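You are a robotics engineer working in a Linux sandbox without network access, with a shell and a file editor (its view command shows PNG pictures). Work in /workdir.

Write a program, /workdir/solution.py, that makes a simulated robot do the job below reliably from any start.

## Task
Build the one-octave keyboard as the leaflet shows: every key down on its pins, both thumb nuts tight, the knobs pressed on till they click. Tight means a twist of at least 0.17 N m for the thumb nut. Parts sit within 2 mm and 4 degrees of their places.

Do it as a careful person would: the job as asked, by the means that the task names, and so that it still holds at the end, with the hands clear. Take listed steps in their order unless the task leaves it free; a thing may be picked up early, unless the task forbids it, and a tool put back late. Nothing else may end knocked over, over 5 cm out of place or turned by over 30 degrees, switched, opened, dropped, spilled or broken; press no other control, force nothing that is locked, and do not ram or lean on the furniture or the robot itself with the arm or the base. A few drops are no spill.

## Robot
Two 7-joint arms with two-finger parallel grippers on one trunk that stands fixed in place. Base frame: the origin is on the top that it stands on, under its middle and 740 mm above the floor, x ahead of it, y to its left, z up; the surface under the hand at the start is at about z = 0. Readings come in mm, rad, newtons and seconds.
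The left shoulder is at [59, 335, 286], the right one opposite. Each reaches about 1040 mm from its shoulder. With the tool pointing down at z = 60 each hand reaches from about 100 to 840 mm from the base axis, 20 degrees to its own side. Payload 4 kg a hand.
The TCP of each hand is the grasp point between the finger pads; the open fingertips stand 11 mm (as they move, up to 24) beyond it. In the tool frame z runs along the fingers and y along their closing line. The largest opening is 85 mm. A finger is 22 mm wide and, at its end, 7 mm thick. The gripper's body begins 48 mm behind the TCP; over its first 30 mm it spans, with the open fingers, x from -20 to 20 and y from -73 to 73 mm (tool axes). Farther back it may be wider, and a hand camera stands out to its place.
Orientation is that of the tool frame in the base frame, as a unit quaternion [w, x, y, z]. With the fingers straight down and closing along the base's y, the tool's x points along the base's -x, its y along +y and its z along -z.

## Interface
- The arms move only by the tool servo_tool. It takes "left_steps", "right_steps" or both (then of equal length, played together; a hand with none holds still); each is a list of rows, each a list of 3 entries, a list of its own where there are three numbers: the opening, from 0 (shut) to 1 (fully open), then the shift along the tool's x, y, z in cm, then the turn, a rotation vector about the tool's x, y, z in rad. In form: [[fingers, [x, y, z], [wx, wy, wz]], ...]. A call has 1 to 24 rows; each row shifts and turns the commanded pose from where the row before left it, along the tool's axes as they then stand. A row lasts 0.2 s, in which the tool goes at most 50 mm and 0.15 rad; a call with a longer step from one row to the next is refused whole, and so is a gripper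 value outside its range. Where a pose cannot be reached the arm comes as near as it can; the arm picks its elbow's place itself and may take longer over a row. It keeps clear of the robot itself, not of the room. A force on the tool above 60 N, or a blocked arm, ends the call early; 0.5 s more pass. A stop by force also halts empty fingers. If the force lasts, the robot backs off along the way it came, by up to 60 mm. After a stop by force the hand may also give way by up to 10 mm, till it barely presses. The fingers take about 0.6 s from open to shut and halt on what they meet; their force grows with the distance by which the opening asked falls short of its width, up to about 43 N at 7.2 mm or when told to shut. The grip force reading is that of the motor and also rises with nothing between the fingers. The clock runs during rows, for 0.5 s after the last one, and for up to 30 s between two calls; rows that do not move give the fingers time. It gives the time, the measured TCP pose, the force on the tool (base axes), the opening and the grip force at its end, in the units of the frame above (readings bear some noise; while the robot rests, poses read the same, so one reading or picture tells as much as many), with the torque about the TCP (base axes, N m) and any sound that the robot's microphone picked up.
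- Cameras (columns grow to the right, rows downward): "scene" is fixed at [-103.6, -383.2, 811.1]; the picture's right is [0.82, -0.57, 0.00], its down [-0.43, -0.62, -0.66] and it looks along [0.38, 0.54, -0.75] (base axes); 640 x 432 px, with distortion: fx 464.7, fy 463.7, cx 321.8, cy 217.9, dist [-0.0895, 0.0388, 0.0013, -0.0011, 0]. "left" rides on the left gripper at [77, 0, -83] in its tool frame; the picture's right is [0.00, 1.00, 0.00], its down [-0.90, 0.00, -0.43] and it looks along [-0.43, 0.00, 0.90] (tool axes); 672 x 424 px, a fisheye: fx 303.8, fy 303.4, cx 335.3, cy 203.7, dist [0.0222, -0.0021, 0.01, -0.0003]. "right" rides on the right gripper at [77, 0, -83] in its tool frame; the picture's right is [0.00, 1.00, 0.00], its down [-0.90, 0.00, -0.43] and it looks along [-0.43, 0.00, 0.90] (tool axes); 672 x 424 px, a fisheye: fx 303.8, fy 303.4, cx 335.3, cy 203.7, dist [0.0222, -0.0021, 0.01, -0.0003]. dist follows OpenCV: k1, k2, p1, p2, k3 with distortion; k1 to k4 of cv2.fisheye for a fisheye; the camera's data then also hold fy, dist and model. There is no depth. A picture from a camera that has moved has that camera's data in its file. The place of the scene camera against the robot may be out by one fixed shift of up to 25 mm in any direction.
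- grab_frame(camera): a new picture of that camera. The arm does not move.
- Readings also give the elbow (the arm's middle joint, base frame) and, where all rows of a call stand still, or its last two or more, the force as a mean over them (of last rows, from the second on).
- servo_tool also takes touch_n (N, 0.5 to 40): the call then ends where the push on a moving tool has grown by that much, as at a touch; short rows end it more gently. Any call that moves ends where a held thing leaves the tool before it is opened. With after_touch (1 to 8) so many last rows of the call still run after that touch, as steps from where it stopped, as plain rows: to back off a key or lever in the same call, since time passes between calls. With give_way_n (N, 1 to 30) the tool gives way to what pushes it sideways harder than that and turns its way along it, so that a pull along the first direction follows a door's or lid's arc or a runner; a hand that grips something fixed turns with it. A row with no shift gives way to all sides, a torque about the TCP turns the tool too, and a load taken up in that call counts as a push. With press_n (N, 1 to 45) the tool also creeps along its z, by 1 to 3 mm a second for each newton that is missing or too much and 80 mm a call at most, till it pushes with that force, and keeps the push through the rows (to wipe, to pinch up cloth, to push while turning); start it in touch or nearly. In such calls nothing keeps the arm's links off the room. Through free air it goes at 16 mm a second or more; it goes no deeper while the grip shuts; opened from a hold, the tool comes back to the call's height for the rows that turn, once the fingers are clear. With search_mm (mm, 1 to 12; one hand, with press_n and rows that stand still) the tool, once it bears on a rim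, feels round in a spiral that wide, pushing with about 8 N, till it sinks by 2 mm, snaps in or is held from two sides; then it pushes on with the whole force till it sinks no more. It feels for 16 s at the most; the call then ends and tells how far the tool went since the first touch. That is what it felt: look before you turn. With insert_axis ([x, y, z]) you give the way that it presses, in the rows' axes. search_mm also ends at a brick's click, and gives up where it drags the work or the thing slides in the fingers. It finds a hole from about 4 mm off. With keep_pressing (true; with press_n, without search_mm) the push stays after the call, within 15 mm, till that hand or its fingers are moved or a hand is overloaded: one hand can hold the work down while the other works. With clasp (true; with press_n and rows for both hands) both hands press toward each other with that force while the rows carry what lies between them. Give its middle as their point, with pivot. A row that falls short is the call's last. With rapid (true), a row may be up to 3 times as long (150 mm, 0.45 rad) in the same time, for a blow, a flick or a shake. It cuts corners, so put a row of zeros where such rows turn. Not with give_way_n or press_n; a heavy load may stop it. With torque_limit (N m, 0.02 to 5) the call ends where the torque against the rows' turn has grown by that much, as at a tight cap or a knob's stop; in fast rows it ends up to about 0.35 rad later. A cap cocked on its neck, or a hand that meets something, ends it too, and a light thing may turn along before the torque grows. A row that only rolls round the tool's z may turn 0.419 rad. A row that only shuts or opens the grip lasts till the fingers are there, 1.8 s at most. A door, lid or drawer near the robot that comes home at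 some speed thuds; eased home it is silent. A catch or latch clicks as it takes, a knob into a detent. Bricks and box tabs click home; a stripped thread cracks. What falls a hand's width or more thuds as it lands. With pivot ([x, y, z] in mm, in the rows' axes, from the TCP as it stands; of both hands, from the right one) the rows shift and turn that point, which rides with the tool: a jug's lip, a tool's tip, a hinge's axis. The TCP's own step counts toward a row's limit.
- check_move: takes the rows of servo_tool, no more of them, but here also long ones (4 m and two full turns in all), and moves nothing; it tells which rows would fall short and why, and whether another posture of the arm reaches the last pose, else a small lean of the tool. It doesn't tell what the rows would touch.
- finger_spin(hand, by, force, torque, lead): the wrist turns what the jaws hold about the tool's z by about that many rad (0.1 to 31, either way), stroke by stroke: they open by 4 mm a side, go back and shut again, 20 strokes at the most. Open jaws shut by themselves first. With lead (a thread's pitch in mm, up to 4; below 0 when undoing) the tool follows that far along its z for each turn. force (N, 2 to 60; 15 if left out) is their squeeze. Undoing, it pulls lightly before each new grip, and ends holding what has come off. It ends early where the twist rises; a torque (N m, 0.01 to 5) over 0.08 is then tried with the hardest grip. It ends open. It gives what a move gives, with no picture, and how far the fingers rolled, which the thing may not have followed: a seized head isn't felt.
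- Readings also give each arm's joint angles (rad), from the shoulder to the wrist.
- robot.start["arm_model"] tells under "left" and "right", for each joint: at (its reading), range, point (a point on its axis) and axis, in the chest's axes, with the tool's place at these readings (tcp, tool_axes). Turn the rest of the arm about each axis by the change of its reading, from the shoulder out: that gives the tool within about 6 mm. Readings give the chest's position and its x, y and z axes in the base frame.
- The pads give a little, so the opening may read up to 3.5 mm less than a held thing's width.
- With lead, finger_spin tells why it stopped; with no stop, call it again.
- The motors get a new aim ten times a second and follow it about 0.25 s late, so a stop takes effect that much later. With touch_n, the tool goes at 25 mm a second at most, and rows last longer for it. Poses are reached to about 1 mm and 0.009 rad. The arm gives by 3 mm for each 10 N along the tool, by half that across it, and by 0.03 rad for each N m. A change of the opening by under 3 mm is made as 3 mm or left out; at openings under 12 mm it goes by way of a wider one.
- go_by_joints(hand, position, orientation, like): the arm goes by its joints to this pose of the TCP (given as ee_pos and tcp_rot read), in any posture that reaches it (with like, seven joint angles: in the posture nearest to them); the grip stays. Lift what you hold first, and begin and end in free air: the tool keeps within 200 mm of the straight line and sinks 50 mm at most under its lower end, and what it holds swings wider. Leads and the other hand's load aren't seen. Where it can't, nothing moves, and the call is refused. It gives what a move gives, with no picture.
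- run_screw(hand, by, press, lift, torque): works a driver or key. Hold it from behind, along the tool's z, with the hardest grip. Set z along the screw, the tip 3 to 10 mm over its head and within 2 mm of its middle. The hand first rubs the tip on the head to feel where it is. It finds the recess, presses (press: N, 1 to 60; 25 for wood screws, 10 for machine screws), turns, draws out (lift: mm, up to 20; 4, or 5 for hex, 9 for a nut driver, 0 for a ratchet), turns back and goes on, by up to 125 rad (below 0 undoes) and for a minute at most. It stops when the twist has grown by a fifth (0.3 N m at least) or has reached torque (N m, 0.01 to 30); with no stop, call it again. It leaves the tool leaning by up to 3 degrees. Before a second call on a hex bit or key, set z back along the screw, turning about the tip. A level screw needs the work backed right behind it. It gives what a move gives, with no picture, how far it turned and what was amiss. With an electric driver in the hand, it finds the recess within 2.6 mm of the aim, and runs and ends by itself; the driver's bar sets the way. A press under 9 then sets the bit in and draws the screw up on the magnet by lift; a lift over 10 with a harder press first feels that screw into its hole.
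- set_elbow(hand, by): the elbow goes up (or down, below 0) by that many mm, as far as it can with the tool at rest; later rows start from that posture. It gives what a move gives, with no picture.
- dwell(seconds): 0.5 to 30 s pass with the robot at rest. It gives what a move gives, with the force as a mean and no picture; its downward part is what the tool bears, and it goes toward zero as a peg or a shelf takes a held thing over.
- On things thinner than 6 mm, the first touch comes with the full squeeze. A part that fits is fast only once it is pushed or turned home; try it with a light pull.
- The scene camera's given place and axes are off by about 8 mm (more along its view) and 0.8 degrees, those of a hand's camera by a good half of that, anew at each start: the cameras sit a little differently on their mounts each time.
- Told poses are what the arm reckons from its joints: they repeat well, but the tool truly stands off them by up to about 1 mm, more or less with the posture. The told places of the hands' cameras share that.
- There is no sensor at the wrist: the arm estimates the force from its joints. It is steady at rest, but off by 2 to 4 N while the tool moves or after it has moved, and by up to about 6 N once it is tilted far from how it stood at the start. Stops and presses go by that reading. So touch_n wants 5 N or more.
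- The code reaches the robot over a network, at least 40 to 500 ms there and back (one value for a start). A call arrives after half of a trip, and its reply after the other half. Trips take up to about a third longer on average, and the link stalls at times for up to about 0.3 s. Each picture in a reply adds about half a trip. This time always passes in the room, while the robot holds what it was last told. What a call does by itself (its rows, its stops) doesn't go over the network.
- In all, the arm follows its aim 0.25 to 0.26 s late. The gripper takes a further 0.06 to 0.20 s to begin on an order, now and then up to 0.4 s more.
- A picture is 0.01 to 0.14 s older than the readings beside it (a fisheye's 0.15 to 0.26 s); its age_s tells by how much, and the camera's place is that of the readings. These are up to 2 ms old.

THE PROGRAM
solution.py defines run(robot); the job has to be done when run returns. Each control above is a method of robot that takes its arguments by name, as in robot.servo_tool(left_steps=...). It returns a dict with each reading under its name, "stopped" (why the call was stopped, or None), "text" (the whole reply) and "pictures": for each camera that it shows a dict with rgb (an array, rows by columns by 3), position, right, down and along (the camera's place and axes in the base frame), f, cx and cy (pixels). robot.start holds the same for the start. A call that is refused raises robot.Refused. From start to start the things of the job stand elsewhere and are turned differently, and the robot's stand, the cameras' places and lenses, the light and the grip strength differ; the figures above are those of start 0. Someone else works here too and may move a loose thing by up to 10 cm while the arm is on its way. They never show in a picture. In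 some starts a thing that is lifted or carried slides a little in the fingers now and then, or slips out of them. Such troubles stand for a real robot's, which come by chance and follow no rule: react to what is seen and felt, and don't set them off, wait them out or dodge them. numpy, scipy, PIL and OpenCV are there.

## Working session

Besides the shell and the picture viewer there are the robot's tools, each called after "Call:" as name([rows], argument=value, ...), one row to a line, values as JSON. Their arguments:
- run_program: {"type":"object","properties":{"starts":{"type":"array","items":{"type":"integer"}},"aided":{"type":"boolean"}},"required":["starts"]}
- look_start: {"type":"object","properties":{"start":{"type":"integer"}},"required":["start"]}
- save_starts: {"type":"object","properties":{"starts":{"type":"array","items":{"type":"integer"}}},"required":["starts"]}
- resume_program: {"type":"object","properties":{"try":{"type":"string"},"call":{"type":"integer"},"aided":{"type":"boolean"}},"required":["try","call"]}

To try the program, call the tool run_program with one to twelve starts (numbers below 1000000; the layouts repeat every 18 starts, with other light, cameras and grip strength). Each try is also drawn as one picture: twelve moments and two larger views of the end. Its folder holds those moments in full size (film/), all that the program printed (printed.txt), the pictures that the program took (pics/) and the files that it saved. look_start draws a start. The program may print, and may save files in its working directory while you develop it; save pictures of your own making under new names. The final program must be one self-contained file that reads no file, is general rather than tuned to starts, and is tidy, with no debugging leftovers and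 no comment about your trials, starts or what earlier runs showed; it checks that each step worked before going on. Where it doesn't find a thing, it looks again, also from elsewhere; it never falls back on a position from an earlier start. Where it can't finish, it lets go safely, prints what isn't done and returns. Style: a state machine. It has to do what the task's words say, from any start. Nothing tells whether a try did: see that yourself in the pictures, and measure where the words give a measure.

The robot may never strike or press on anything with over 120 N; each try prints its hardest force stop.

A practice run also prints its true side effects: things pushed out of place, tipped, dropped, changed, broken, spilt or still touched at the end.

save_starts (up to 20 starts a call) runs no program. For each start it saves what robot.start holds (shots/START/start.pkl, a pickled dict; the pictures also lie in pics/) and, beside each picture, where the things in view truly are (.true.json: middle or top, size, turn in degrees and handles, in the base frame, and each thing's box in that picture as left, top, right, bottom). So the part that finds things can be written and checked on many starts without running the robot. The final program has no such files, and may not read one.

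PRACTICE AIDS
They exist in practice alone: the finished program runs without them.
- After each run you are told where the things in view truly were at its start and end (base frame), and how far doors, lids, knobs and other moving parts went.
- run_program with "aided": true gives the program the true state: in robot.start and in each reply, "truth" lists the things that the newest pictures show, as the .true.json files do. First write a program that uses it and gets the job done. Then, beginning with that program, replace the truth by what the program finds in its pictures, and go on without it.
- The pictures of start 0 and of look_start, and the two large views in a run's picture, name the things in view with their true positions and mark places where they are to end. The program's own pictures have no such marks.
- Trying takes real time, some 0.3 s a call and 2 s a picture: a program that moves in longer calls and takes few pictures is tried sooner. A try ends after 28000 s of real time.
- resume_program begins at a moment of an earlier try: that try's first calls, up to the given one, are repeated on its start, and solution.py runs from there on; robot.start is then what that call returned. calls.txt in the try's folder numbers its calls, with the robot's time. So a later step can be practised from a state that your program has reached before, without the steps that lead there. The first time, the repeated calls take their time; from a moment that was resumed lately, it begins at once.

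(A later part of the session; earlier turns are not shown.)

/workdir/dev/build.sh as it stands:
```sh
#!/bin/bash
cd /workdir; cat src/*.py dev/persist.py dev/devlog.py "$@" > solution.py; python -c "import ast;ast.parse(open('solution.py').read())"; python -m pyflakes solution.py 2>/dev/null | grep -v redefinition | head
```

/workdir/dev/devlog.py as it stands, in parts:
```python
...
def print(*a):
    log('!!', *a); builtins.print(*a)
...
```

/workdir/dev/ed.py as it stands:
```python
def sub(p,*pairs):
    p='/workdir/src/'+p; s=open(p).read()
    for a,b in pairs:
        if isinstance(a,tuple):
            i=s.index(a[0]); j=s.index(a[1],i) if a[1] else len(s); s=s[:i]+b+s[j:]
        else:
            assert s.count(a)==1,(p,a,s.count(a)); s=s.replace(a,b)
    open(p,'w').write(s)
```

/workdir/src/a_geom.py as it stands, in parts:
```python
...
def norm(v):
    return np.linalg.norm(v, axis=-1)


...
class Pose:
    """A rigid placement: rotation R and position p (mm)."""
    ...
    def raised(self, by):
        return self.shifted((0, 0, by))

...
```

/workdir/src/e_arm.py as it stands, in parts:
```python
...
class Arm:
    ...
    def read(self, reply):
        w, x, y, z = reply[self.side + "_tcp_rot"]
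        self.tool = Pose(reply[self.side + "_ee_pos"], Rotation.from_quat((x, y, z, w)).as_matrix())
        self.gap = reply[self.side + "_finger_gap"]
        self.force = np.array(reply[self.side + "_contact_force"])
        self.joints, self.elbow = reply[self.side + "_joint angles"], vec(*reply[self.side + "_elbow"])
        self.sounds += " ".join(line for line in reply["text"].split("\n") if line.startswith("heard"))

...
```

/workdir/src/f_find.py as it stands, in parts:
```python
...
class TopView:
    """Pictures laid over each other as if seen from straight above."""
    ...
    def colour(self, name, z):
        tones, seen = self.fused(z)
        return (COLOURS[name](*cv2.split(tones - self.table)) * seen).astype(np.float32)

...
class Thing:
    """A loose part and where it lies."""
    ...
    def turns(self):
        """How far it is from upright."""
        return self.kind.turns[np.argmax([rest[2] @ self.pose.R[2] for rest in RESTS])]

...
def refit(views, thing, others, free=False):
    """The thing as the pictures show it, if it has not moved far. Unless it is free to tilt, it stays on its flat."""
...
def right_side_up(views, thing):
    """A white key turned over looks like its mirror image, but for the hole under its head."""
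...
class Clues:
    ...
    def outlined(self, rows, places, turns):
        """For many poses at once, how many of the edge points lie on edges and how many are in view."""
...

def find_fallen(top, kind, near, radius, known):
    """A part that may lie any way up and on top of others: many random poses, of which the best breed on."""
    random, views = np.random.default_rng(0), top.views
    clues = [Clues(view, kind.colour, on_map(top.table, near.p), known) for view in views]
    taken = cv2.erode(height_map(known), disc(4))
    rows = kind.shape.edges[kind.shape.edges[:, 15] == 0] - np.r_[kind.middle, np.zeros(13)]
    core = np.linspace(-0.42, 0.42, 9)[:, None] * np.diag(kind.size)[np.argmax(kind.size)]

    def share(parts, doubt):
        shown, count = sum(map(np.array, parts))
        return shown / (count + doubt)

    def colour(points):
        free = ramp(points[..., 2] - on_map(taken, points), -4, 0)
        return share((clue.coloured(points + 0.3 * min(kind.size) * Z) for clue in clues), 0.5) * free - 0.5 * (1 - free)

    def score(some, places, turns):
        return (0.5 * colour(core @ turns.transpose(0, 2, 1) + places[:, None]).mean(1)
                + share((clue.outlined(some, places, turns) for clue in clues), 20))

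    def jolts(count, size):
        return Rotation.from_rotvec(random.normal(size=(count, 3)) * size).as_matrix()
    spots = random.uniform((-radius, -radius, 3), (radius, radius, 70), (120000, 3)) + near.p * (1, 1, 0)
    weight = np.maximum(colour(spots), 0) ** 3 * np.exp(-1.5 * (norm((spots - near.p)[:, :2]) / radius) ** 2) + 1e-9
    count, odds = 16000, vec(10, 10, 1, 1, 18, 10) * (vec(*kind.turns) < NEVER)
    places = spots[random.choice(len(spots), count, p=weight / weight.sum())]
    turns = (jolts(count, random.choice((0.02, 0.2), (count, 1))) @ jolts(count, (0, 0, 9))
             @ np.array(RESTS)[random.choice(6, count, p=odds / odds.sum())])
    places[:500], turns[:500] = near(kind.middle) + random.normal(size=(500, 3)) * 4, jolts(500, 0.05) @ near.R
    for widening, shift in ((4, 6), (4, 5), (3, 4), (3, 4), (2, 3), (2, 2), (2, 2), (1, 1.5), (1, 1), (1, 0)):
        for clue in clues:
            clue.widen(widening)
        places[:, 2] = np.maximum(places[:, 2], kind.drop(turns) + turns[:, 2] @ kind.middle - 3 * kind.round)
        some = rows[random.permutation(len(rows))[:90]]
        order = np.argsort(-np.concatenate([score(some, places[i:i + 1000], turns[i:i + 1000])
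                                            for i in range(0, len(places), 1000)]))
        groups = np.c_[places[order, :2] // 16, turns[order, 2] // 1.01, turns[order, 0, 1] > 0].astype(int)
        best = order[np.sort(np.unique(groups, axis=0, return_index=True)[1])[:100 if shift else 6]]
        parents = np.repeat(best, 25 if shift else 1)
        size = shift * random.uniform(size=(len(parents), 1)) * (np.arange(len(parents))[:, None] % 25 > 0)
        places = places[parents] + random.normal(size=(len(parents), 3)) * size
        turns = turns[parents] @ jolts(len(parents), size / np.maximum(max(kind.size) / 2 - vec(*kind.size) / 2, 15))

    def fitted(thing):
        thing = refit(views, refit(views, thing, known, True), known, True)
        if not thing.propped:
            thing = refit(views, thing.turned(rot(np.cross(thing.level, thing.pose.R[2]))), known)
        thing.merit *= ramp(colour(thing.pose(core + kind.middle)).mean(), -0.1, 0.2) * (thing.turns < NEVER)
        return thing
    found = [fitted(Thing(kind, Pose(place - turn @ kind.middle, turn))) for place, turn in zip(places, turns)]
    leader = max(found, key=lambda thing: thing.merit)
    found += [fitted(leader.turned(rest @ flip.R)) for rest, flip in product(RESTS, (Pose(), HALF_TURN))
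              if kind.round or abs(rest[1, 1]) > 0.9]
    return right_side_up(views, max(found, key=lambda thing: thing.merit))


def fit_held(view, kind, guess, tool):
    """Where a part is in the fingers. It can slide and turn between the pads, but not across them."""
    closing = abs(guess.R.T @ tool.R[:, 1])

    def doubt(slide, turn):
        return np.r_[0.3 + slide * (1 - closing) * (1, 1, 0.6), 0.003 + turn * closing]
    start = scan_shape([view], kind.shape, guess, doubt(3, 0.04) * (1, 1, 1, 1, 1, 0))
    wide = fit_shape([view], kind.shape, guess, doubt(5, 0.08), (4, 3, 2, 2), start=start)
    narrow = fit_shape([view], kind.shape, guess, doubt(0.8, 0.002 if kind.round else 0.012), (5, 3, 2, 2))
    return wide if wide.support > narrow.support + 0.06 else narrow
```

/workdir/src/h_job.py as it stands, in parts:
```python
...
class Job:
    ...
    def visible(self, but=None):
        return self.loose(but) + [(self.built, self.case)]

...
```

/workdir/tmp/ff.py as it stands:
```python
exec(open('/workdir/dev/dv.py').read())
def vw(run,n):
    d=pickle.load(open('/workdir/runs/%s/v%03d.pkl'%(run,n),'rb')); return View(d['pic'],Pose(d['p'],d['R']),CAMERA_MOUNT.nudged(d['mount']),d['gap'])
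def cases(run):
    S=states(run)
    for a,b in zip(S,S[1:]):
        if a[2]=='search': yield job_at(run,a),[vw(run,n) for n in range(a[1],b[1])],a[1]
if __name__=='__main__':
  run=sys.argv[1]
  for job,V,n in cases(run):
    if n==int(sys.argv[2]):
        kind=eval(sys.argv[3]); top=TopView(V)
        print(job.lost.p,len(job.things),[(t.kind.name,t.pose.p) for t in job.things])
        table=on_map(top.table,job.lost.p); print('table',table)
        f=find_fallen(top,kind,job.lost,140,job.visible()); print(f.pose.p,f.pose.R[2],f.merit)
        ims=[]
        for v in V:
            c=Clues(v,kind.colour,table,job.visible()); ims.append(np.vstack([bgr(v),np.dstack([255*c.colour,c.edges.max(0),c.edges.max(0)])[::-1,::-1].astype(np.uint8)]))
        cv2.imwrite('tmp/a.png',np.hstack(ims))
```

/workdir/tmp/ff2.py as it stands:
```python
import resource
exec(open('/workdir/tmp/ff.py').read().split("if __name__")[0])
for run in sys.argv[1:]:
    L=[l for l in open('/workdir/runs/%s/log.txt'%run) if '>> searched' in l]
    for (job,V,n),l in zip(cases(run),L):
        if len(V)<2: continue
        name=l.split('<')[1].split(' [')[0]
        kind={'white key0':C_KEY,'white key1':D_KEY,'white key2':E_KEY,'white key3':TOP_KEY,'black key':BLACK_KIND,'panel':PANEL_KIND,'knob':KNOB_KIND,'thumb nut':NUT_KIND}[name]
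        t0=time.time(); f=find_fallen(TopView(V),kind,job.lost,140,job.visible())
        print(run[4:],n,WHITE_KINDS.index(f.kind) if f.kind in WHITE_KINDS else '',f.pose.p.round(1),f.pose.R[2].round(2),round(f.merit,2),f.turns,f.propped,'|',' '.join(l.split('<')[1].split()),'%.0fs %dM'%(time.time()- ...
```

View /workdir/tmp/a.png

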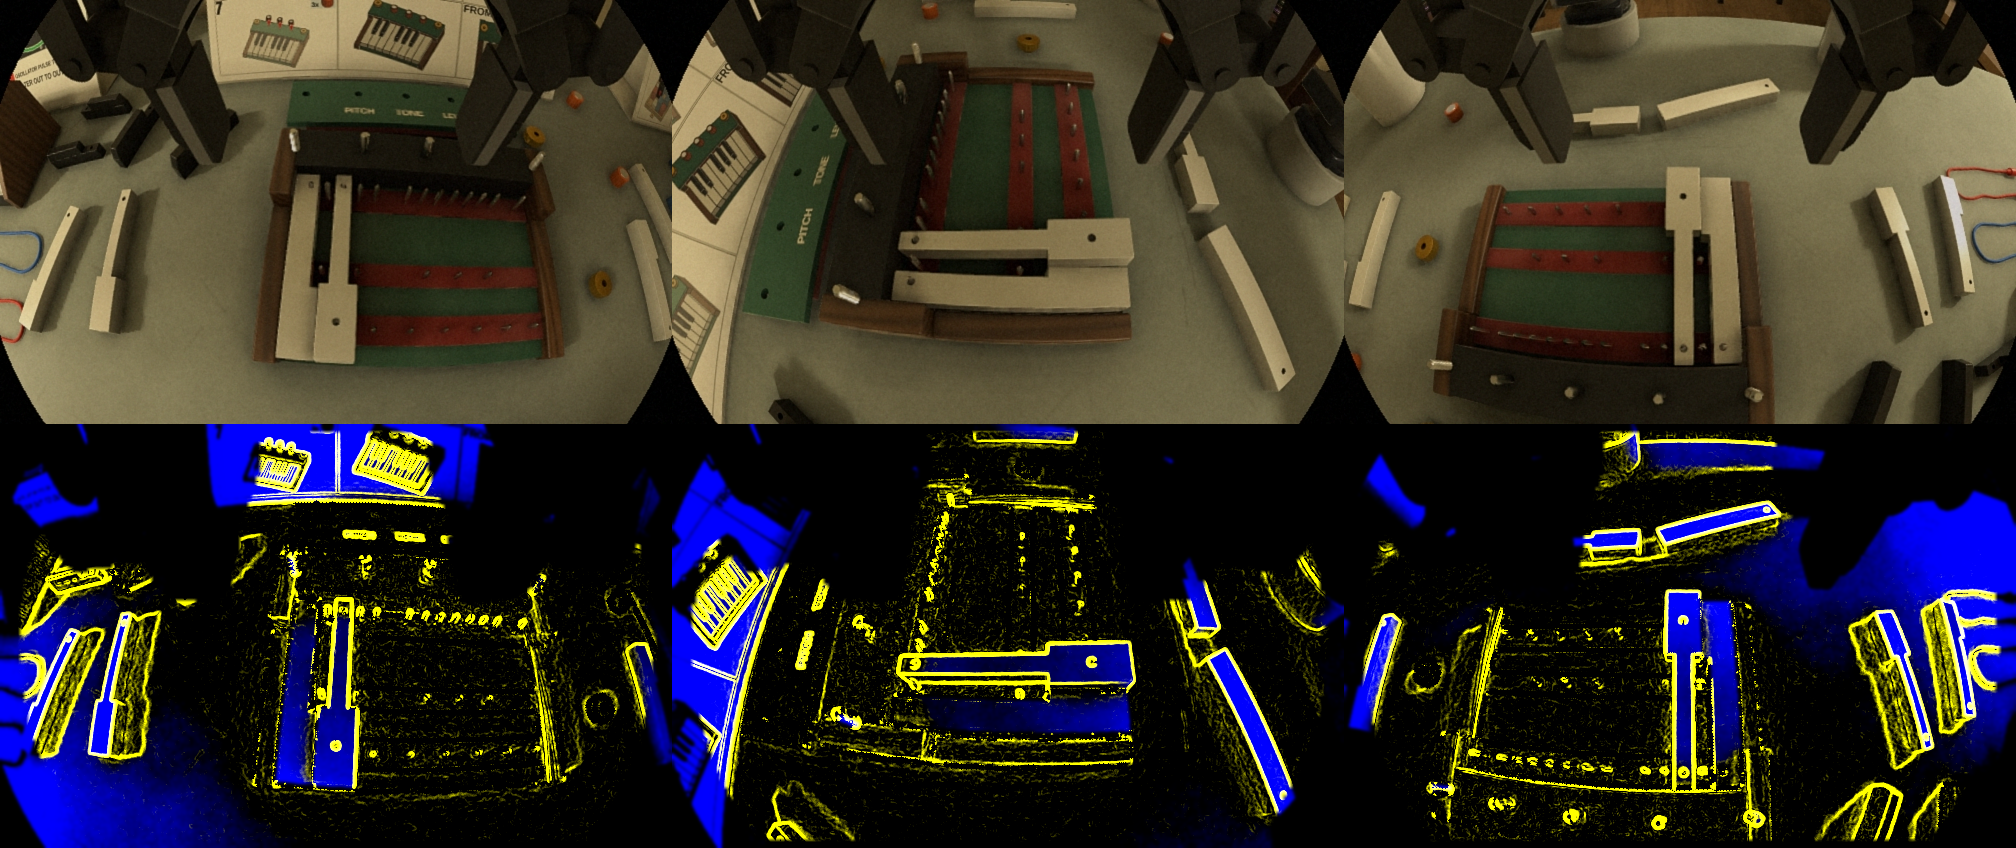

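```bash
cd /workdir && cat > tmp/ff3.py <<'EOF'
exec(open('/workdir/tmp/ff.py').read().split("if __name__")[0])
src=open('/workdir/src/f_find.py').read()
i=src.index('def find_fallen'); j=src.index('def fit_held')
s=src[i:j].replace("        parents = np.repeat","        print(widening,[(places[b].round().tolist(),turns[b][2].round(1).tolist(),round(float(score(some,places[b:b+1],turns[b:b+1])[0]),2)) for b in best[:3]], 'true',score(some,T.p[None],T.R[None]), colour(core @ T.R.T + T.p).round(2))\n        parents = np.repeat").replace("    leader = max","    print([(t.pose.p.round(),round(t.merit,2)) for t in found])\n    leader = max")
exec(s)
for job,V,n in cases(sys.argv[1]):
    if n==int(sys.argv[2]):
        kind=eval(sys.argv[3]); top=TopView(V)
        t=refit(V,Thing(kind,job.lost.raised(8)),job.visible(),True); print(t.pose.p,t.merit); T=t.pose@Pose(kind.middle)
        f=find_fallen(top,kind,job.lost,140,job.visible()); print(f.pose.p,f.pose.R[2],f.merit)
EOF
python tmp/ff3.py 013_start7 65 D_KEY
```

```text
[321.82   92.861  24.588] 0.7617473865904575
4 [([324.0, 93.0, 35.0], [0.1, -0.0, 1.0], 0.95), ([319.0, 92.0, 28.0], [0.0, -0.0, 1.0], 0.94), ([323.0, 93.0, 32.0], [-0.0, -0.1, 1.0], 0.93)] true [0.963] [0.68 0.18 0.51 0.43 0.35 0.32 0.36 0.34 0.01]
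4 [([320.0, 92.0, 28.0], [0.0, -0.0, 1.0], 0.96), ([324.0, 92.0, 35.0], [0.1, -0.0, 1.0], 0.96), ([320.0, 91.0, 31.0], [0.1, 0.0, 1.0], 0.95)] true [0.97] [0.68 0.18 0.51 0.43 0.35 0.32 0.36 0.34 0.01]
3 [([181.0, 101.0, 30.0], [0.4, 0.0, -0.9], 0.98), ([324.0, 92.0, 35.0], [0.1, -0.0, 1.0], 0.96), ([183.0, 123.0, 37.0], [-0.4, 0.0, 0.9], 0.95)] true [0.958] [0.68 0.18 0.51 0.43 0.35 0.32 0.36 0.34 0.01]
3 [([181.0, 84.0, 27.0], [-0.5, 0.2, 0.9], 0.95), ([176.0, 85.0, 22.0], [0.2, 0.2, 1.0], 0.94), ([179.0, 85.0, 24.0], [0.2, 0.1, 1.0], 0.93)] true [0.935] [0.68 0.18 0.51 0.43 0.35 0.32 0.36 0.34 0.01]
2 [([174.0, 144.0, 38.0], [0.7, 0.0, 0.7], 0.99), ([182.0, 123.0, 36.0], [-0.6, 0.0, 0.8], 0.98), ([194.0, 95.0, 42.0], [0.6, 0.0, -0.8], 0.96)] true [0.939] [0.68 0.18 0.51 0.43 0.35 0.32 0.36 0.34 0.01]
2 [([174.0, 144.0, 38.0], [0.7, -0.2, 0.6], 1.04), ([173.0, 146.0, 36.0], [0.7, 0.0, 0.7], 1.04), ([175.0, 144.0, 38.0], [0.7, -0.2, 0.7], 1.03)] true [0.922] [0.68 0.18 0.51 0.43 0.35 0.32 0.36 0.34 0.01]
2 [([175.0, 142.0, 38.0], [0.7, -0.2, 0.7], 1.04), ([179.0, 133.0, 39.0], [0.7, 0.1, -0.7], 1.01), ([172.0, 144.0, 36.0], [0.7, 0.0, 0.7], 1.01)] true [0.942] [0.68 0.18 0.51 0.43 0.35 0.32 0.36 0.34 0.01]
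1 [([175.0, 143.0, 38.0], [0.7, -0.2, 0.7], 1.1), ([172.0, 144.0, 36.0], [0.7, 0.0, 0.7], 1.06), ([174.0, 145.0, 38.0], [0.7, -0.2, 0.7], 1.06)] true [0.908] [0.68 0.18 0.51 0.43 0.35 0.32 0.36 0.34 0.01]
1 [([174.0, 143.0, 38.0], [0.7, -0.2, 0.7], 1.06), ([177.0, 141.0, 40.0], [0.7, -0.2, 0.7], 1.05), ([173.0, 145.0, 36.0], [0.7, -0.2, 0.7], 1.01)] true [0.904] [0.68 0.18 0.51 0.43 0.35 0.32 0.36 0.34 0.01]
1 [([177.0, 141.0, 40.0], [0.7, -0.2, 0.7], 1.06), ([175.0, 143.0, 38.0], [0.7, -0.2, 0.7], 1.05), ([173.0, 145.0, 36.0], [0.7, -0.2, 0.7], 1.04)] true [0.869] [0.68 0.18 0.51 0.43 0.35 0.32 0.36 0.34 0.01]
[(array([179., 140.,  30.]), np.float64(0.04)), (array([175., 142.,  27.]), np.float64(0.04)), (array([175., 143.,  27.]), np.float64(0.04)), (array([169., 147.,  22.]), np.float64(0.09)), (array([171., 142.,  23.]), np.float64(0.06)), (array([157., 132.,  30.]), np.float64(0.02))]
[156.308 142.543  17.432] [-0.692  0.073  0.718] 0.22285739397528817
```

```bash
cd /workdir && python - <<'EOF'
exec(open('dev/ed.py').read())
sub('f_find.py',
("""    def score(some, places, turns):
        return (0.5 * colour(core @ turns.transpose(0, 2, 1) + places[:, None]).mean(1)
                + share((clue.outlined(some, places, turns) for clue in clues), 20))
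""","""    def remoteness(places):
        return (norm((places - near.p)[..., :2]) / radius) ** 2

    def score(some, places, turns):
        return (0.7 * np.minimum(colour(core @ turns.transpose(0, 2, 1) + places[:, None]), 0.6).mean(1)
                + share((clue.outlined(some, places, turns) for clue in clues), 20) - 0.08 * remoteness(places))
"""),
("np.exp(-1.5 * (norm((spots - near.p)[:, :2]) / radius) ** 2)","np.exp(-1.5 * remoteness(spots))"),
("""        groups = np.c_[places[order, :2] // 16, turns[order, 2] // 1.01, turns[order, 0, 1] > 0].astype(int)
        best = order[np.sort(np.unique(groups, axis=0, return_index=True)[1])[:100 if shift else 6]]
""","""        ways = np.c_[places[order, :2] // 16, turns[order, 2] // 1.01, turns[order, 0, 1] > 0]
        best = np.union1d(*(order[np.sort(np.unique(groups.astype(int), axis=0, return_index=True)[1])[:most]]
                            for groups, most in ((ways, 90 if shift else 5), (places[order, :2] // 60, 12 if shift else 4))))
"""),
("""    leader = max(found, key=lambda thing: thing.merit)
""","""    leader = max(found, key=lambda thing: thing.merit - 0.1 * remoteness(thing.pose.p))
"""),
("    return right_side_up(views, max(found, key=lambda thing: thing.merit))","    return right_side_up(views, max(found, key=lambda thing: thing.merit - 0.1 * remoteness(thing.pose.p)))"),
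)
EOF
(python tmp/ff2.py 013_start7 013_start0 013_start6 013_start11 > tmp/o1.txt 2>&1 &  python tmp/ff2.py 013_start1 013_start3 013_start8 013_start10 > tmp/o2.txt 2>&1; wait); cat tmp/o1.txt tmp/o2.txt | cut -c1-200
```

```text
start7 16 0 [171.5  -6.6  -0.6] [0. 0. 1.] 0.53 0 False | white key0 [171.32 -6.64 -0.57] yaw 178.3 up [0.01 0.01 1. ] m0.52> 0 False 10s 179M
start7 31 2 [ 299.1 -234.4    0.2] [0. 0. 1.] 0.62 0 False | white key0 [ 391.8 -155.38 9.73] yaw 133.1 up [-1. -0.06 0.06] m0.62> 2 False 10s 185M
start7 51 1 [317.9 218.9  -0. ] [-0.  0.  1.] 0.8 0 False | white key1 [317.85 218.91 -0.05] yaw -96.8 up [-0. 0. 1.] m0.80> 0 False 9s 185M
start7 55 1 [369.7  91.5  46. ] [1.   0.01 0.03] 0.5 2 True | white key1 [369.66 91.45 46. ] yaw -105.6 up [1. 0.01 0.03] m0.50> 2 True 8s 185M
start7 65 1 [323.5  92.7  40.4] [ 0.   -0.11 -0.99] 0.77 2 True | white key1 [172.78 139.28 37.56] yaw -1.1 up [-0.71 0.47 0.51] m0.25> 2 True 7s 185M
start7 78 1 [324.4 284.3  -1.3] [-0. -0.  1.] 0.8 0 False | white key1 [308.71 370.89 -0.83] yaw -102.1 up [ 0.01 -0.01 1. ] m0.60> 0 False 10s 187M
start7 92 1 [324.2 284.1  -1. ] [ 0. -0.  1.] 0.83 0 False | white key1 [324.22 284.06 -1. ] yaw -86.4 up [ 0.01 -0. 1. ] m0.83> 0 False 10s 187M
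start0 17 0 [ 286.5 -230.     1.5] [0. 0. 1.] 0.66 0 False | white key0 [ 286.47 -229.63 1.58] yaw -84.5 up [-0.02 0. 1. ] m0.72> 0 False 7s 187M
start0 20 0 [281.4 129.3  23.2] [0.09 0.2  0.98] 0.8 0 True | white key0 [281.42 129.29 23.21] yaw -64.5 up [0.09 0.2 0.98] m0.80> 0 True 9s 187M
start0 26 0 [312.6 161.2  17.5] [ 0.04 -0.    1.  ] 0.79 0 True | white key0 [312.61 161.24 17.47] yaw -90.4 up [ 0.04 -0. 1. ] m0.80> 0 True 8s 187M
start0 39 1 [ 190.6 -132.6   -0.8] [0. 0. 1.] 0.7 0 False | white key1 [ 337.41 -194.97 16.99] yaw 179.2 up [-0.01 -0.01 -1. ] m0.63> 2 False 10s 187M
start0 43 1 [ 337.5 -193.     0.9] [-0.  0.  1.] 0.56 0 False | white key1 [ 337.48 -193. 0.91] yaw -86.4 up [-0. 0. 1.] m0.56> 0 False 9s 188M
start0 57 1 [ 337.4 -191.1    7.2] [-0.32  0.01  0.95] 0.32 0 True | white key1 [ 315.06 -120.98 16.73] yaw -92.5 up [-0.96 0.03 -0.28] m0.27> 2 True 8s 188M
start0 61 1 [ 190.7 -132.5   -0. ] [ 0. -0.  1.] 0.76 0 False | white key1 [ 313.33 -128.93 0.63] yaw -94.5 up [-0.18 -0. 0.98] m0.38> 0 True 8s 188M
start0 65 1 [ 190.1 -132.8   -1.1] [-0. -0.  1.] 0.72 0 False | white key1 [ 337.72 -202.04 15.7 ] yaw -7.1 up [-0. 0. -1.] m0.56> 2 False 8s 188M
start6 17 0 [ 345.9 -341.8    0.8] [-0. -0.  1.] 0.73 0 False | white key0 [ 345.88 -341.94 0.95] yaw -92.1 up [0.01 0. 1. ] m0.72> 0 False 11s 188M
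start6 54  [443.8 220.2  -0. ] [-0.  0.  1.] 0.7 0 False | black key [443.83 220.12 -0.17] yaw -130.9 up [0.01 0.01 1. ] m0.70> 0 False 10s 188M
start11 39 3 [309.5 184.7   0.1] [ 0. -0.  1.] 0.79 0 False | white key3 [309.45 184.54 0.03] yaw -92.5 up [0.01 0. 1. ] m0.81> 0 False 10s 196M
start11 51  [209.3 -52.4  16.7] [0.09 0.02 1.  ] 0.59 0 True | black key [209.38 -52.48 16.68] yaw -0.9 up [0.1 0.01 0.99] m0.59> 0 True 7s 196M
start11 64  [288.6 -53.2  26.9] [-0.99 -0.03  0.1 ] 0.51 1 True | black key [278.89 -53.92 40.41] yaw -170.8 up [ 0.06 -0. -1. ] m0.46> 2 True 7s 196M
start1 17 0 [383.  -27.6  47.1] [-0.96 -0.22  0.18] 0.64 2 True | white key0 [382.96 -27.63 47.04] yaw 139.0 up [-0.96 -0.22 0.18] m0.63> 2 True 8s 180M
start3 17 0 [ 376.  -175.9   11.1] [ 1. -0.  0.] 0.57 2 False | white key0 [ 322.4 -205.16 17.12] yaw -34.7 up [ 0.01 -0. -1. ] m0.62> 2 False 9s 181M
start8 17 0 [ 333.4 -189.8    0.9] [0. 0. 1.] 0.67 0 False | white key0 [ 333.29 -189.91 1.2 ] yaw -105.7 up [0.02 0. 1. ] m0.70> 0 False 10s 181M
start8 23 0 [269.1  41.8  18.3] [0.05 0.   1.  ] 0.73 0 True | white key0 [269.09 41.91 18.28] yaw -93.7 up [0.04 0. 1. ] m0.71> 0 True 8s 182M
start8 36 1 [202.9 110.8   1.1] [-0.  0.  1.] 0.73 0 False | white key1 [202.81 110.69 1.01] yaw -89.1 up [ 0. -0. 1.] m0.73> 0 False 9s 191M
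start8 40 1 [297.5  15.9  40.5] [ 0.98  0.21 -0.  ] 0.52 2 True | white key1 [297.49 15.91 40.49] yaw -92.8 up [ 0.98 0.21 -0. ] m0.52> 2 True 8s 191M
start8 44 1 [297.4  15.9  40.2] [ 0.98  0.21 -0.01] 0.51 2 True | white key1 [297.43 15.92 40.24] yaw -92.9 up [ 0.98 0.21 -0.01] m0.51> 2 True 8s 191M
start8 48 1 [297.4  15.9  40.3] [ 0.98  0.2  -0.01] 0.51 2 True | white key1 [297.38 15.95 40.18] yaw -92.8 up [ 0.98 0.2 -0. ] m0.51> 2 True 8s 191M
start8 52 1 [297.4  15.9  40.4] [ 0.98  0.21 -0.  ] 0.51 2 True | white key1 [297.42 15.91 40.48] yaw -93.1 up [ 0.98 0.21 -0.01] m0.51> 2 True 8s 191M
start8 56 1 [297.5  15.8  40.7] [ 0.98  0.21 -0.01] 0.52 2 True | white key1 [297.51 15.84 40.75] yaw -93.0 up [ 0.98 0.21 -0.01] m0.52> 2 True 8s 191M
start8 60 1 [297.5  15.9  40.9] [ 0.98  0.21 -0.01] 0.5 2 True | white key1 [297.52 15.85 41.01] yaw -93.3 up [ 0.98 0.21 -0.01] m0.50> 2 True 8s 194M
start8 71  [200.1 106.6   6.5] [ 1. -0.  0.] 0.5 1 False | black key [200.16 106.76 5.65] yaw -86.9 up [1. 0. 0.05] m0.51> 1 False 8s 194M
start8 80  [412.3   1.3  15.9] [0.03 0.21 0.98] 0.78 0 True | panel [411.01 1.1 21.76] yaw -97.4 up [ 0.02 -0.21 -0.98] m0.76> 9 True 9s 194M
```

```bash
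cd /workdir && dev/build.sh && wc solution.py && free -m
```

```text
  2056  12379 101565 solution.py
               total        used        free      shared  buff/cache   available
Mem:            3984         348        3422          13         441        3636
Swap:              0           0           0
```

Call:
run_program(starts=[2,4,5,9,12,13,14,16,17], aided=true)

```text
start 2: the program crashed; ended at 163 s after 182 calls; force stops 0; side effects: none; picture: runs/014_start2/film.png
truly, at the start (base frame, mm): keyboard case middle [212.0, -410.0, 30.0], turned 94.0 degrees; white piano key middle [378.0, -482.0, 8.0], turned -164.0 degrees; white piano key middle [311.0, -250.0, 8.0], turned -74.0 degrees; white piano key middle [144.0, -161.0, 8.0], turned 120.0 degrees; white piano key middle [332.0, -718.0, 8.0], turned -113.0 degrees; white piano key middle [303.0, -592.0, 8.0], turned -89.0 degrees; white piano key middle [304.0, -189.0, 8.0], turned -91.0 degrees; white piano key middle [143.0, -683.0, 8.0], turned 175.0 degrees; white piano key middle [375.0, -60.0, 8.0], turned -5.0 degrees; black piano key middle [374.0, -347.0, 14.0], turned -69.0 degrees; black piano key middle [448.0, -234.0, 14.0], turned -80.0 degrees; black piano key middle [439.0, -151.0, 14.0], turned -86.0 degrees; black piano key middle [501.0, -43.0, 14.0], turned -170.0 degrees; black piano key middle [451.0, -117.0, 14.0], turned -93.0 degrees; top panel middle [482.0, -406.0, 16.0], turned -92.0 degrees; thumb nut middle [610.0, -719.0, 7.0], turned 116.0 degrees
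truly, at the end (base frame, mm): keyboard case middle [212.0, -410.0, 30.0], turned 94.0 degrees; white piano key middle [378.0, -482.0, 8.0], turned -164.0 degrees; white piano key middle [311.0, -250.0, 8.0], turned -74.0 degrees; white piano key middle [144.0, -161.0, 8.0], turned 120.0 degrees; white piano key middle [332.0, -718.0, 8.0], turned -113.0 degrees; white piano key middle [303.0, -592.0, 8.0], turned -89.0 degrees; white piano key middle [304.0, -189.0, 8.0], turned -91.0 degrees; white piano key middle [143.0, -683.0, 8.0], turned 175.0 degrees; white piano key middle [375.0, -60.0, 8.0], turned -5.0 degrees; black piano key middle [374.0, -347.0, 14.0], turned -69.0 degrees; black piano key middle [448.0, -234.0, 14.0], turned -80.0 degrees; black piano key middle [439.0, -151.0, 14.0], turned -86.0 degrees; black piano key middle [451.0, -117.0, 14.0], turned -93.0 degrees; top panel middle [482.0, -406.0, 16.0], turned -92.0 degrees; thumb nut middle [610.0, -719.0, 7.0], turned 116.0 degrees; thumb nut middle [362.0, -643.0, 7.0], turned -78.0 degrees
white key C: out of reach
white key C: not to be seen
Traceback (most recent call last):
  File "solution.py", line 2056, in run
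    _run(_Spy(robot))
    ~~~~^^^^^^^^^^^^^
  File "solution.py", line 2052, in _run
    try: state = state()
                 ~~~~~^^
  File "solution.py", line 1607, in take_stock
    top, self.views = TopView([view for arm, view in self.views if arm.calibrated]), []
                      ~~~~~~~^^^^^^^^^^^^^^^^^^^^^^^^^^^^^^^^^^^^^^^^^^^^^^^^^^^^^^
  File "solution.py", line 876, in __init__
    tones, seen = self.fused(0)
                  ~~~~~~~~~~^^^
  File "solution.py", line 889, in fused
    self.layers[z] = total / weights, weights[..., 0] > 0.03
                                      ~~~~~~~^^^^^^^^
TypeError: 'float' object is not subscriptable

start 4: the program ran to its end; ended at 1309 s after 672 calls; force stops 0; side effects: none; picture: runs/014_start4/film.png
truly, at the start (base frame, mm): keyboard case middle [332.0, -23.0, 30.0], turned -87.0 degrees; white piano key middle [337.0, -192.0, 8.0], turned -80.0 degrees; white piano key middle [271.0, 123.0, 8.0], turned 91.0 degrees; white piano key middle [306.0, 289.0, 8.0], turned -90.0 degrees; white piano key middle [231.0, -333.0, 8.0], turned -82.0 degrees; white piano key middle [169.0, 45.0, 8.0], turned -171.0 degrees; white piano key middle [313.0, 235.0, 8.0], turned -90.0 degrees; white piano key middle [320.0, -272.0, 8.0], turned -79.0 degrees; white piano key middle [247.0, 183.0, 8.0], turned -86.0 degrees; black piano key middle [555.0, 267.0, 14.0], turned 100.0 degrees; black piano key middle [470.0, 219.0, 14.0], turned -76.0 degrees; black piano key middle [135.0, 231.0, 14.0], turned -35.0 degrees; black piano key middle [488.0, 341.0, 14.0], turned 130.0 degrees; black piano key middle [383.0, 364.0, 14.0], turned -18.0 degrees; top panel middle [478.0, -7.0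, 16.0], turned -86.0 degrees; thumb nut middle [472.0, -357.0, 7.0], turned 71.0 degrees
truly, at the end (base frame, mm): keyboard case middle [332.0, -23.0, 30.0], turned -87.0 degrees; white piano key middle [309.0, 58.0, 25.0], turned -86.0 degrees; white piano key middle [316.0, -60.0, 25.0], turned -87.0 degrees; white piano key middle [317.0, -83.0, 25.0], turned -87.0 degrees; white piano key middle [313.0, -12.0, 25.0], turned -87.0 degrees; white piano key middle [314.0, -36.0, 25.0], turned -87.0 degrees; white piano key middle [310.0, 34.0, 25.0], turned -87.0 degrees; white piano key middle [312.0, 11.0, 25.0], turned -87.0 degrees; white piano key middle [318.0, -106.0, 25.0], turned -87.0 degrees; black piano key middle [339.0, -46.0, 31.0], turned -86.0 degrees; black piano key middle [333.0, 48.0, 31.0], turned -87.0 degrees; black piano key middle [335.0, 24.0, 31.0], turned -87.0 degrees; black piano key middle [340.0, -70.0, 31.0], turned -87.0 degrees; black piano key middle [338.0, -23.0, 31.0], turned -87.0 degrees; top panel middle [387.0, -20.0, 41.0], turned -86.0 degrees; thumb nut middle [401.0, -115.0, 54.0], turned 104.0 degrees
pitch knob: the fingers did not get it

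start 5: the program ran to its end; ended at 1223 s after 610 calls; force stops 0; side effects: none; picture: runs/014_start5/film.png
truly, at the start (base frame, mm): keyboard case middle [342.0, -24.0, 30.0], turned -86.0 degrees; white piano key middle [325.0, -224.0, 8.0], turned -89.0 degrees; white piano key middle [312.0, 141.0, 8.0], turned -89.0 degrees; white piano key middle [234.0, 295.0, 8.0], turned 108.0 degrees; white piano key middle [224.0, -348.0, 8.0], turned -100.0 degrees; white piano key middle [327.0, -179.0, 8.0], turned -89.0 degrees; white piano key middle [150.0, 72.0, 8.0], turned -160.0 degrees; white piano key middle [196.0, -289.0, 8.0], turned -85.0 degrees; white piano key middle [285.0, 206.0, 8.0], turned -92.0 degrees; black piano key middle [459.0, 123.0, 14.0], turned -93.0 degrees; black piano key middle [432.0, 200.0, 14.0], turned -87.0 degrees; black piano key middle [477.0, 238.0, 14.0], turned 88.0 degrees; black piano key middle [626.0, 289.0, 14.0], turned 131.0 degrees; black piano key middle [399.0, 315.0, 14.0], turned -112.0 degrees; top panel middle [487.0, -22.0, 16.0], turned -90.0 degrees; thumb nut middle [428.0, -181.0, 7.0], turned -42.0 degrees
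truly, at the end (base frame, mm): keyboard case middle [343.0, -25.0, 30.0], turned -86.0 degrees; white piano key middle [320.0, 56.0, 25.0], turned -86.0 degrees; white piano key middle [326.0, -38.0, 25.0], turned -86.0 degrees; white piano key middle [328.0, -85.0, 25.0], turned -87.0 degrees; white piano key middle [323.0, -14.0, 25.0], turned -87.0 degrees; white piano key middle [321.0, 33.0, 25.0], turned -87.0 degrees; white piano key middle [327.0, -61.0, 25.0], turned -87.0 degrees; white piano key middle [323.0, 9.0, 25.0], turned -86.0 degrees; white piano key middle [330.0, -108.0, 25.0], turned -86.0 degrees; black piano key middle [344.0, 46.0, 31.0], turned -87.0 degrees; black piano key middle [345.0, 23.0, 31.0], turned -87.0 degrees; black piano key middle [350.0, -48.0, 31.0], turned -87.0 degrees; black piano key middle [350.0, -71.0, 31.0], turned -87.0 degrees; black piano key middle [348.0, -24.0, 31.0], turned -87.0 degrees; top panel middle [398.0, -21.0, 41.0], turned -87.0 degrees; thumb nut middle [401.0, 75.0, 54.0], turned -70.0 degrees

start 9: the program ran to its end; ended at 1402 s after 713 calls; force stops 0; side effects: none; picture: runs/014_start9/film.png
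truly, at the start (base frame, mm): keyboard case middle [275.0, -19.0, 30.0], turned -10.0 degrees; white piano key middle [207.0, -237.0, 8.0], turned -88.0 degrees; white piano key middle [266.0, 130.0, 8.0], turned -102.0 degrees; white piano key middle [486.0, 268.0, 8.0], turned -170.0 degrees; white piano key middle [302.0, -345.0, 8.0], turned -99.0 degrees; white piano key middle [266.0, -180.0, 8.0], turned -90.0 degrees; white piano key middle [420.0, 386.0, 8.0], turned 75.0 degrees; white piano key middle [282.0, -289.0, 8.0], turned -89.0 degrees; white piano key middle [309.0, 187.0, 8.0], turned -90.0 degrees; black piano key middle [435.0, 144.0, 14.0], turned -90.0 degrees; black piano key middle [448.0, 179.0, 14.0], turned -90.0 degrees; black piano key middle [422.0, 249.0, 14.0], turned -163.0 degrees; black piano key middle [154.0, 155.0, 14.0], turned 136.0 degrees; black piano key middle [283.0, 246.0, 14.0], turned -121.0 degrees; top panel middle [459.0, -60.0, 16.0], turned -92.0 degrees; thumb nut middle [531.0, -308.0, 7.0], turned 89.0 degrees
truly, at the end (base frame, mm): keyboard case middle [275.0, -19.0, 30.0], turned -10.0 degrees; white piano key middle [191.0, -22.0, 25.0], turned -10.0 degrees; white piano key middle [284.0, -39.0, 25.0], turned -10.0 degrees; white piano key middle [330.0, -47.0, 25.0], turned -10.0 degrees; white piano key middle [261.0, -35.0, 25.0], turned -10.0 degrees; white piano key middle [215.0, -26.0, 25.0], turned -10.0 degrees; white piano key middle [307.0, -43.0, 25.0], turned -10.0 degrees; white piano key middle [238.0, -31.0, 25.0], turned -10.0 degrees; white piano key middle [353.0, -52.0, 25.0], turned -10.0 degrees; black piano key middle [276.0, -13.0, 31.0], turned -10.0 degrees; black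 piano key middle [230.0, -5.0, 31.0], turned -10.0 degrees; black piano key middle [299.0, -18.0, 31.0], turned -10.0 degrees; black piano key middle [323.0, -23.0, 31.0], turned -10.0 degrees; black piano key middle [207.0, -2.0, 31.0], turned -11.0 degrees; top panel middle [285.0, 36.0, 41.0], turned -10.0 degrees; thumb nut middle [192.0, 61.0, 54.0], turned 152.0 degrees
black key C#: does not go on its pins
black key C#: set down, to be gripped anew
left thumb nut: the fingers did not get it

start 12: the program ran to its end; ended at 1324 s after 645 calls; force stops 0; side effects: none; picture: runs/014_start12/film.png
truly, at the start (base frame, mm): keyboard case middle [280.0, 30.0, 30.0], turned -90.0 degrees; white piano key middle [196.0, -188.0, 8.0], turned -89.0 degrees; white piano key middle [306.0, 174.0, 8.0], turned -88.0 degrees; white piano key middle [200.0, 359.0, 8.0], turned -72.0 degrees; white piano key middle [332.0, -275.0, 8.0], turned -85.0 degrees; white piano key middle [228.0, -129.0, 8.0], turned -83.0 degrees; white piano key middle [255.0, 285.0, 8.0], turned -92.0 degrees; white piano key middle [254.0, -228.0, 8.0], turned -89.0 degrees; white piano key middle [269.0, 216.0, 8.0], turned -87.0 degrees; black piano key middle [131.0, 188.0, 14.0], turned -2.0 degrees; black piano key middle [430.0, 196.0, 14.0], turned -97.0 degrees; black piano key middle [436.0, 359.0, 14.0], turned -51.0 degrees; black piano key middle [505.0, 285.0, 14.0], turned -111.0 degrees; black piano key middle [341.0, 376.0, 14.0], turned 39.0 degrees; top panel middle [438.0, 51.0, 16.0], turned -92.0 degrees; thumb nut middle [350.0, -207.0, 7.0], turned 4.0 degrees
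truly, at the end (base frame, mm): keyboard case middle [280.0, 30.0, 30.0], turned -90.0 degrees; white piano key middle [262.0, 42.0, 25.0], turned -90.0 degrees; white piano key middle [262.0, 18.0, 25.0], turned -90.0 degrees; white piano key middle [262.0, -29.0, 25.0], turned -90.0 degrees; white piano key middle [262.0, 112.0, 25.0], turned -90.0 degrees; white piano key middle [262.0, 88.0, 25.0], turned -90.0 degrees; white piano key middle [262.0, -5.0, 25.0], turned -90.0 degrees; white piano key middle [262.0, 65.0, 25.0], turned -90.0 degrees; white piano key middle [262.0, -52.0, 25.0], turned -90.0 degrees; black piano key middle [286.0, 77.0, 31.0], turned -90.0 degrees; black piano key middle [285.0, 101.0, 31.0], turned -90.0 degrees; black piano key middle [286.0, 30.0, 31.0], turned -90.0 degrees; black piano key middle [285.0, -17.0, 31.0], turned -90.0 degrees; black piano key middle [286.0, 6.0, 31.0], turned -90.0 degrees; top panel middle [334.0, 30.0, 41.0], turned -90.0 degrees; thumb nut middle [344.0, 126.0, 54.0], turned 21.0 degrees
black key A#: does not sit right

start 13: the program ran to its end; ended at 1481 s after 631 calls; force stops 0; side effects: none; picture: runs/014_start13/film.png
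truly, at the start (base frame, mm): keyboard case middle [309.0, -19.0, 30.0], turned 96.0 degrees; white piano key middle [456.0, -240.0, 8.0], turned 174.0 degrees; white piano key middle [321.0, 132.0, 8.0], turned -85.0 degrees; white piano key middle [349.0, 299.0, 8.0], turned 84.0 degrees; white piano key middle [329.0, -353.0, 8.0], turned -92.0 degrees; white piano key middle [301.0, -173.0, 8.0], turned -94.0 degrees; white piano key middle [320.0, 249.0, 8.0], turned -90.0 degrees; white piano key middle [286.0, -279.0, 8.0], turned -89.0 degrees; white piano key middle [84.0, 109.0, 8.0], turned 131.0 degrees; black piano key middle [422.0, 369.0, 14.0], turned 67.0 degrees; black piano key middle [567.0, 267.0, 14.0], turned -35.0 degrees; black piano key middle [381.0, 188.0, 14.0], turned -115.0 degrees; black piano key middle [459.0, 246.0, 14.0], turned -72.0 degrees; black piano key middle [506.0, 361.0, 14.0], turned -162.0 degrees; top panel middle [480.0, -20.0, 16.0], turned -90.0 degrees; thumb nut middle [303.0, -230.0, 7.0], turned 144.0 degrees
truly, at the end (base frame, mm): keyboard case middle [308.0, -18.0, 30.0], turned 96.0 degrees; white piano key middle [333.0, -99.0, 25.0], turned 95.0 degrees; white piano key middle [324.0, -5.0, 25.0], turned 96.0 degrees; white piano key middle [329.0, -52.0, 25.0], turned 96.0 degrees; white piano key middle [326.0, -28.0, 25.0], turned 96.0 degrees; white piano key middle [322.0, 18.0, 25.0], turned 96.0 degrees; white piano key middle [331.0, -75.0, 25.0], turned 96.0 degrees; white piano key middle [319.0, 42.0, 25.0], turned 96.0 degrees; white piano key middle [317.0, 65.0, 25.0], turned 96.0 degrees; black piano key middle [299.0, 4.0, 31.0], turned 96.0 degrees; black piano key middle [302.0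, -19.0, 31.0], turned 95.0 degrees; black piano key middle [309.0, -89.0, 31.0], turned 96.0 degrees; black piano key middle [307.0, -66.0, 31.0], turned 96.0 degrees; black piano key middle [298.0, 28.0, 31.0], turned 96.0 degrees; top panel middle [252.0, -24.0, 41.0], turned 96.0 degrees; thumb nut middle [234.0, 70.0, 54.0], turned 119.0 degrees

start 14: the program ran to its end; ended at 1562 s after 654 calls; force stops 0; side effects: none; picture: runs/014_start14/film.png
truly, at the start (base frame, mm): keyboard case middle [294.0, -29.0, 30.0], turned -92.0 degrees; white piano key middle [340.0, -225.0, 8.0], turned -95.0 degrees; white piano key middle [207.0, 126.0, 8.0], turned -95.0 degrees; white piano key middle [329.0, 327.0, 8.0], turned -80.0 degrees; white piano key middle [338.0, -335.0, 8.0], turned 106.0 degrees; white piano key middle [326.0, -174.0, 8.0], turned -94.0 degrees; white piano key middle [271.0, 246.0, 8.0], turned -72.0 degrees; white piano key middle [315.0, -273.0, 8.0], turned -94.0 degrees; white piano key middle [317.0, 179.0, 8.0], turned -86.0 degrees; black piano key middle [460.0, 119.0, 14.0], turned -119.0 degrees; black piano key middle [435.0, 200.0, 14.0], turned 54.0 degrees; black piano key middle [559.0, 288.0, 14.0], turned -34.0 degrees; black piano key middle [495.0, 296.0, 14.0], turned 7.0 degrees; black piano key middle [424.0, 293.0, 14.0], turned -5.0 degrees; top panel middle [447.0, -57.0, 16.0], turned -90.0 degrees; thumb nut middle [452.0, -341.0, 7.0], turned -121.0 degrees
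truly, at the end (base frame, mm): keyboard case middle [294.0, -29.0, 30.0], turned -92.0 degrees; white piano key middle [280.0, 54.0, 25.0], turned -92.0 degrees; white piano key middle [275.0, -64.0, 25.0], turned -93.0 degrees; white piano key middle [274.0, -87.0, 25.0], turned -92.0 degrees; white piano key middle [277.0, -17.0, 25.0], turned -93.0 degrees; white piano key middle [279.0, 30.0, 25.0], turned -92.0 degrees; white piano key middle [276.0, -40.0, 25.0], turned -92.0 degrees; white piano key middle [277.0, 7.0, 25.0], turned -93.0 degrees; white piano key middle [274.0, -111.0, 25.0], turned -92.0 degrees; black piano key middle [298.0, -77.0, 31.0], turned -92.0 degrees; black piano key middle [299.0, -53.0, 31.0], turned -92.0 degrees; black piano key middle [302.0, 41.0, 31.0], turned -92.0 degrees; black piano key middle [300.0, -29.0, 31.0], turned -92.0 degrees; black piano key middle [302.0, 17.0, 31.0], turned -92.0 degrees; top panel middle [349.0, -32.0, 41.0], turned -93.0 degrees; thumb nut middle [354.0, -128.0, 54.0], turned -109.0 degrees
white key F: it slipped from the fingers
white key A: the fingers did not get it

start 16: the program ran to its end; ended at 1551 s after 732 calls; force stops 0; side effects: none; picture: runs/014_start16/film.png
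truly, at the start (base frame, mm): keyboard case middle [318.0, -31.0, 30.0], turned -88.0 degrees; white piano key middle [289.0, -218.0, 8.0], turned -92.0 degrees; white piano key middle [290.0, 137.0, 8.0], turned -87.0 degrees; white piano key middle [434.0, 294.0, 8.0], turned -171.0 degrees; white piano key middle [307.0, -351.0, 8.0], turned -96.0 degrees; white piano key middle [308.0, -176.0, 8.0], turned -90.0 degrees; white piano key middle [332.0, 241.0, 8.0], turned -80.0 degrees; white piano key middle [296.0, -288.0, 8.0], turned -89.0 degrees; white piano key middle [333.0, 186.0, 8.0], turned -89.0 degrees; black piano key middle [419.0, -240.0, 14.0], turned -10.0 degrees; black piano key middle [247.0, 306.0, 14.0], turned -85.0 degrees; black piano key middle [513.0, 258.0, 14.0], turned -115.0 degrees; black piano key middle [609.0, 305.0, 14.0], turned 142.0 degrees; black piano key middle [80.0, 148.0, 14.0], turned 111.0 degrees; top panel middle [483.0, 55.0, 16.0], turned -90.0 degrees; thumb nut middle [563.0, -296.0, 7.0], turned -22.0 degrees
truly, at the end (base frame, mm): keyboard case middle [318.0, -30.0, 30.0], turned -88.0 degrees; white piano key middle [298.0, 52.0, 25.0], turned -88.0 degrees; white piano key middle [299.0, 28.0, 25.0], turned -88.0 degrees; white piano key middle [302.0, -90.0, 25.0], turned -88.0 degrees; white piano key middle [300.0, -19.0, 25.0], turned -88.0 degrees; white piano key middle [301.0, -66.0, 25.0], turned -88.0 degrees; white piano key middle [300.0, -43.0, 25.0], turned -88.0 degrees; white piano key middle [299.0, 4.0, 25.0], turned -88.0 degrees; white piano key middle [303.0, -113.0, 25.0], turned -88.0 degrees; black piano key middle [322.0, 40.0, 31.0], turned -88.0 degrees; black piano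 key middle [324.0, -54.0, 31.0], turned -88.0 degrees; black piano key middle [322.0, 17.0, 31.0], turned -88.0 degrees; black piano key middle [325.0, -77.0, 31.0], turned -88.0 degrees; black piano key middle [323.0, -30.0, 31.0], turned -88.0 degrees; top panel middle [374.0, -29.0, 41.0], turned -88.0 degrees; thumb nut middle [385.0, -124.0, 54.0], turned 146.0 degrees
white key F: does not go on its pins
white key F: set down, to be gripped anew

start 17: the program ran to its end; ended at 1521 s after 704 calls; force stops 0; side effects: none; picture: runs/014_start17/film.png
truly, at the start (base frame, mm): keyboard case middle [271.0, -17.0, 30.0], turned -6.0 degrees; white piano key middle [243.0, -234.0, 8.0], turned -87.0 degrees; white piano key middle [216.0, 123.0, 8.0], turned -81.0 degrees; white piano key middle [276.0, 290.0, 8.0], turned -97.0 degrees; white piano key middle [326.0, -324.0, 8.0], turned -88.0 degrees; white piano key middle [211.0, -176.0, 8.0], turned -84.0 degrees; white piano key middle [132.0, 223.0, 8.0], turned 99.0 degrees; white piano key middle [342.0, -281.0, 8.0], turned -89.0 degrees; white piano key middle [321.0, 194.0, 8.0], turned -102.0 degrees; black piano key middle [447.0, 160.0, 14.0], turned -95.0 degrees; black piano key middle [614.0, 250.0, 14.0], turned 177.0 degrees; black piano key middle [515.0, 260.0, 14.0], turned -81.0 degrees; black piano key middle [447.0, 349.0, 14.0], turned -126.0 degrees; black piano key middle [396.0, 264.0, 14.0], turned -114.0 degrees; top panel middle [481.0, -16.0, 16.0], turned -87.0 degrees; thumb nut middle [484.0, -209.0, 7.0], turned 50.0 degrees
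truly, at the end (base frame, mm): keyboard case middle [272.0, -16.0, 30.0], turned -6.0 degrees; white piano key middle [188.0, -26.0, 25.0], turned -6.0 degrees; white piano key middle [305.0, -37.0, 25.0], turned -6.0 degrees; white piano key middle [328.0, -41.0, 25.0], turned -6.0 degrees; white piano key middle [258.0, -33.0, 25.0], turned -6.0 degrees; white piano key middle [211.0, -28.0, 25.0], turned -6.0 degrees; white piano key middle [281.0, -36.0, 25.0], turned -6.0 degrees; white piano key middle [235.0, -31.0, 25.0], turned -6.0 degrees; white piano key middle [351.0, -43.0, 25.0], turned -6.0 degrees; black piano key middle [202.0, -4.0, 31.0], turned -6.0 degrees; black piano key middle [272.0, -12.0, 31.0], turned -6.0 degrees; black piano key middle [295.0, -14.0, 31.0], turned -6.0 degrees; black piano key middle [319.0, -16.0, 31.0], turned -6.0 degrees; black piano key middle [226.0, -7.0, 31.0], turned -6.0 degrees; top panel middle [278.0, 38.0, 41.0], turned -6.0 degrees; thumb nut middle [183.0, 57.0, 54.0], turned 17.0 degrees
white key C: the fingers did not get it
white key E: not as it was seen before
white key B: not as it was seen before
```

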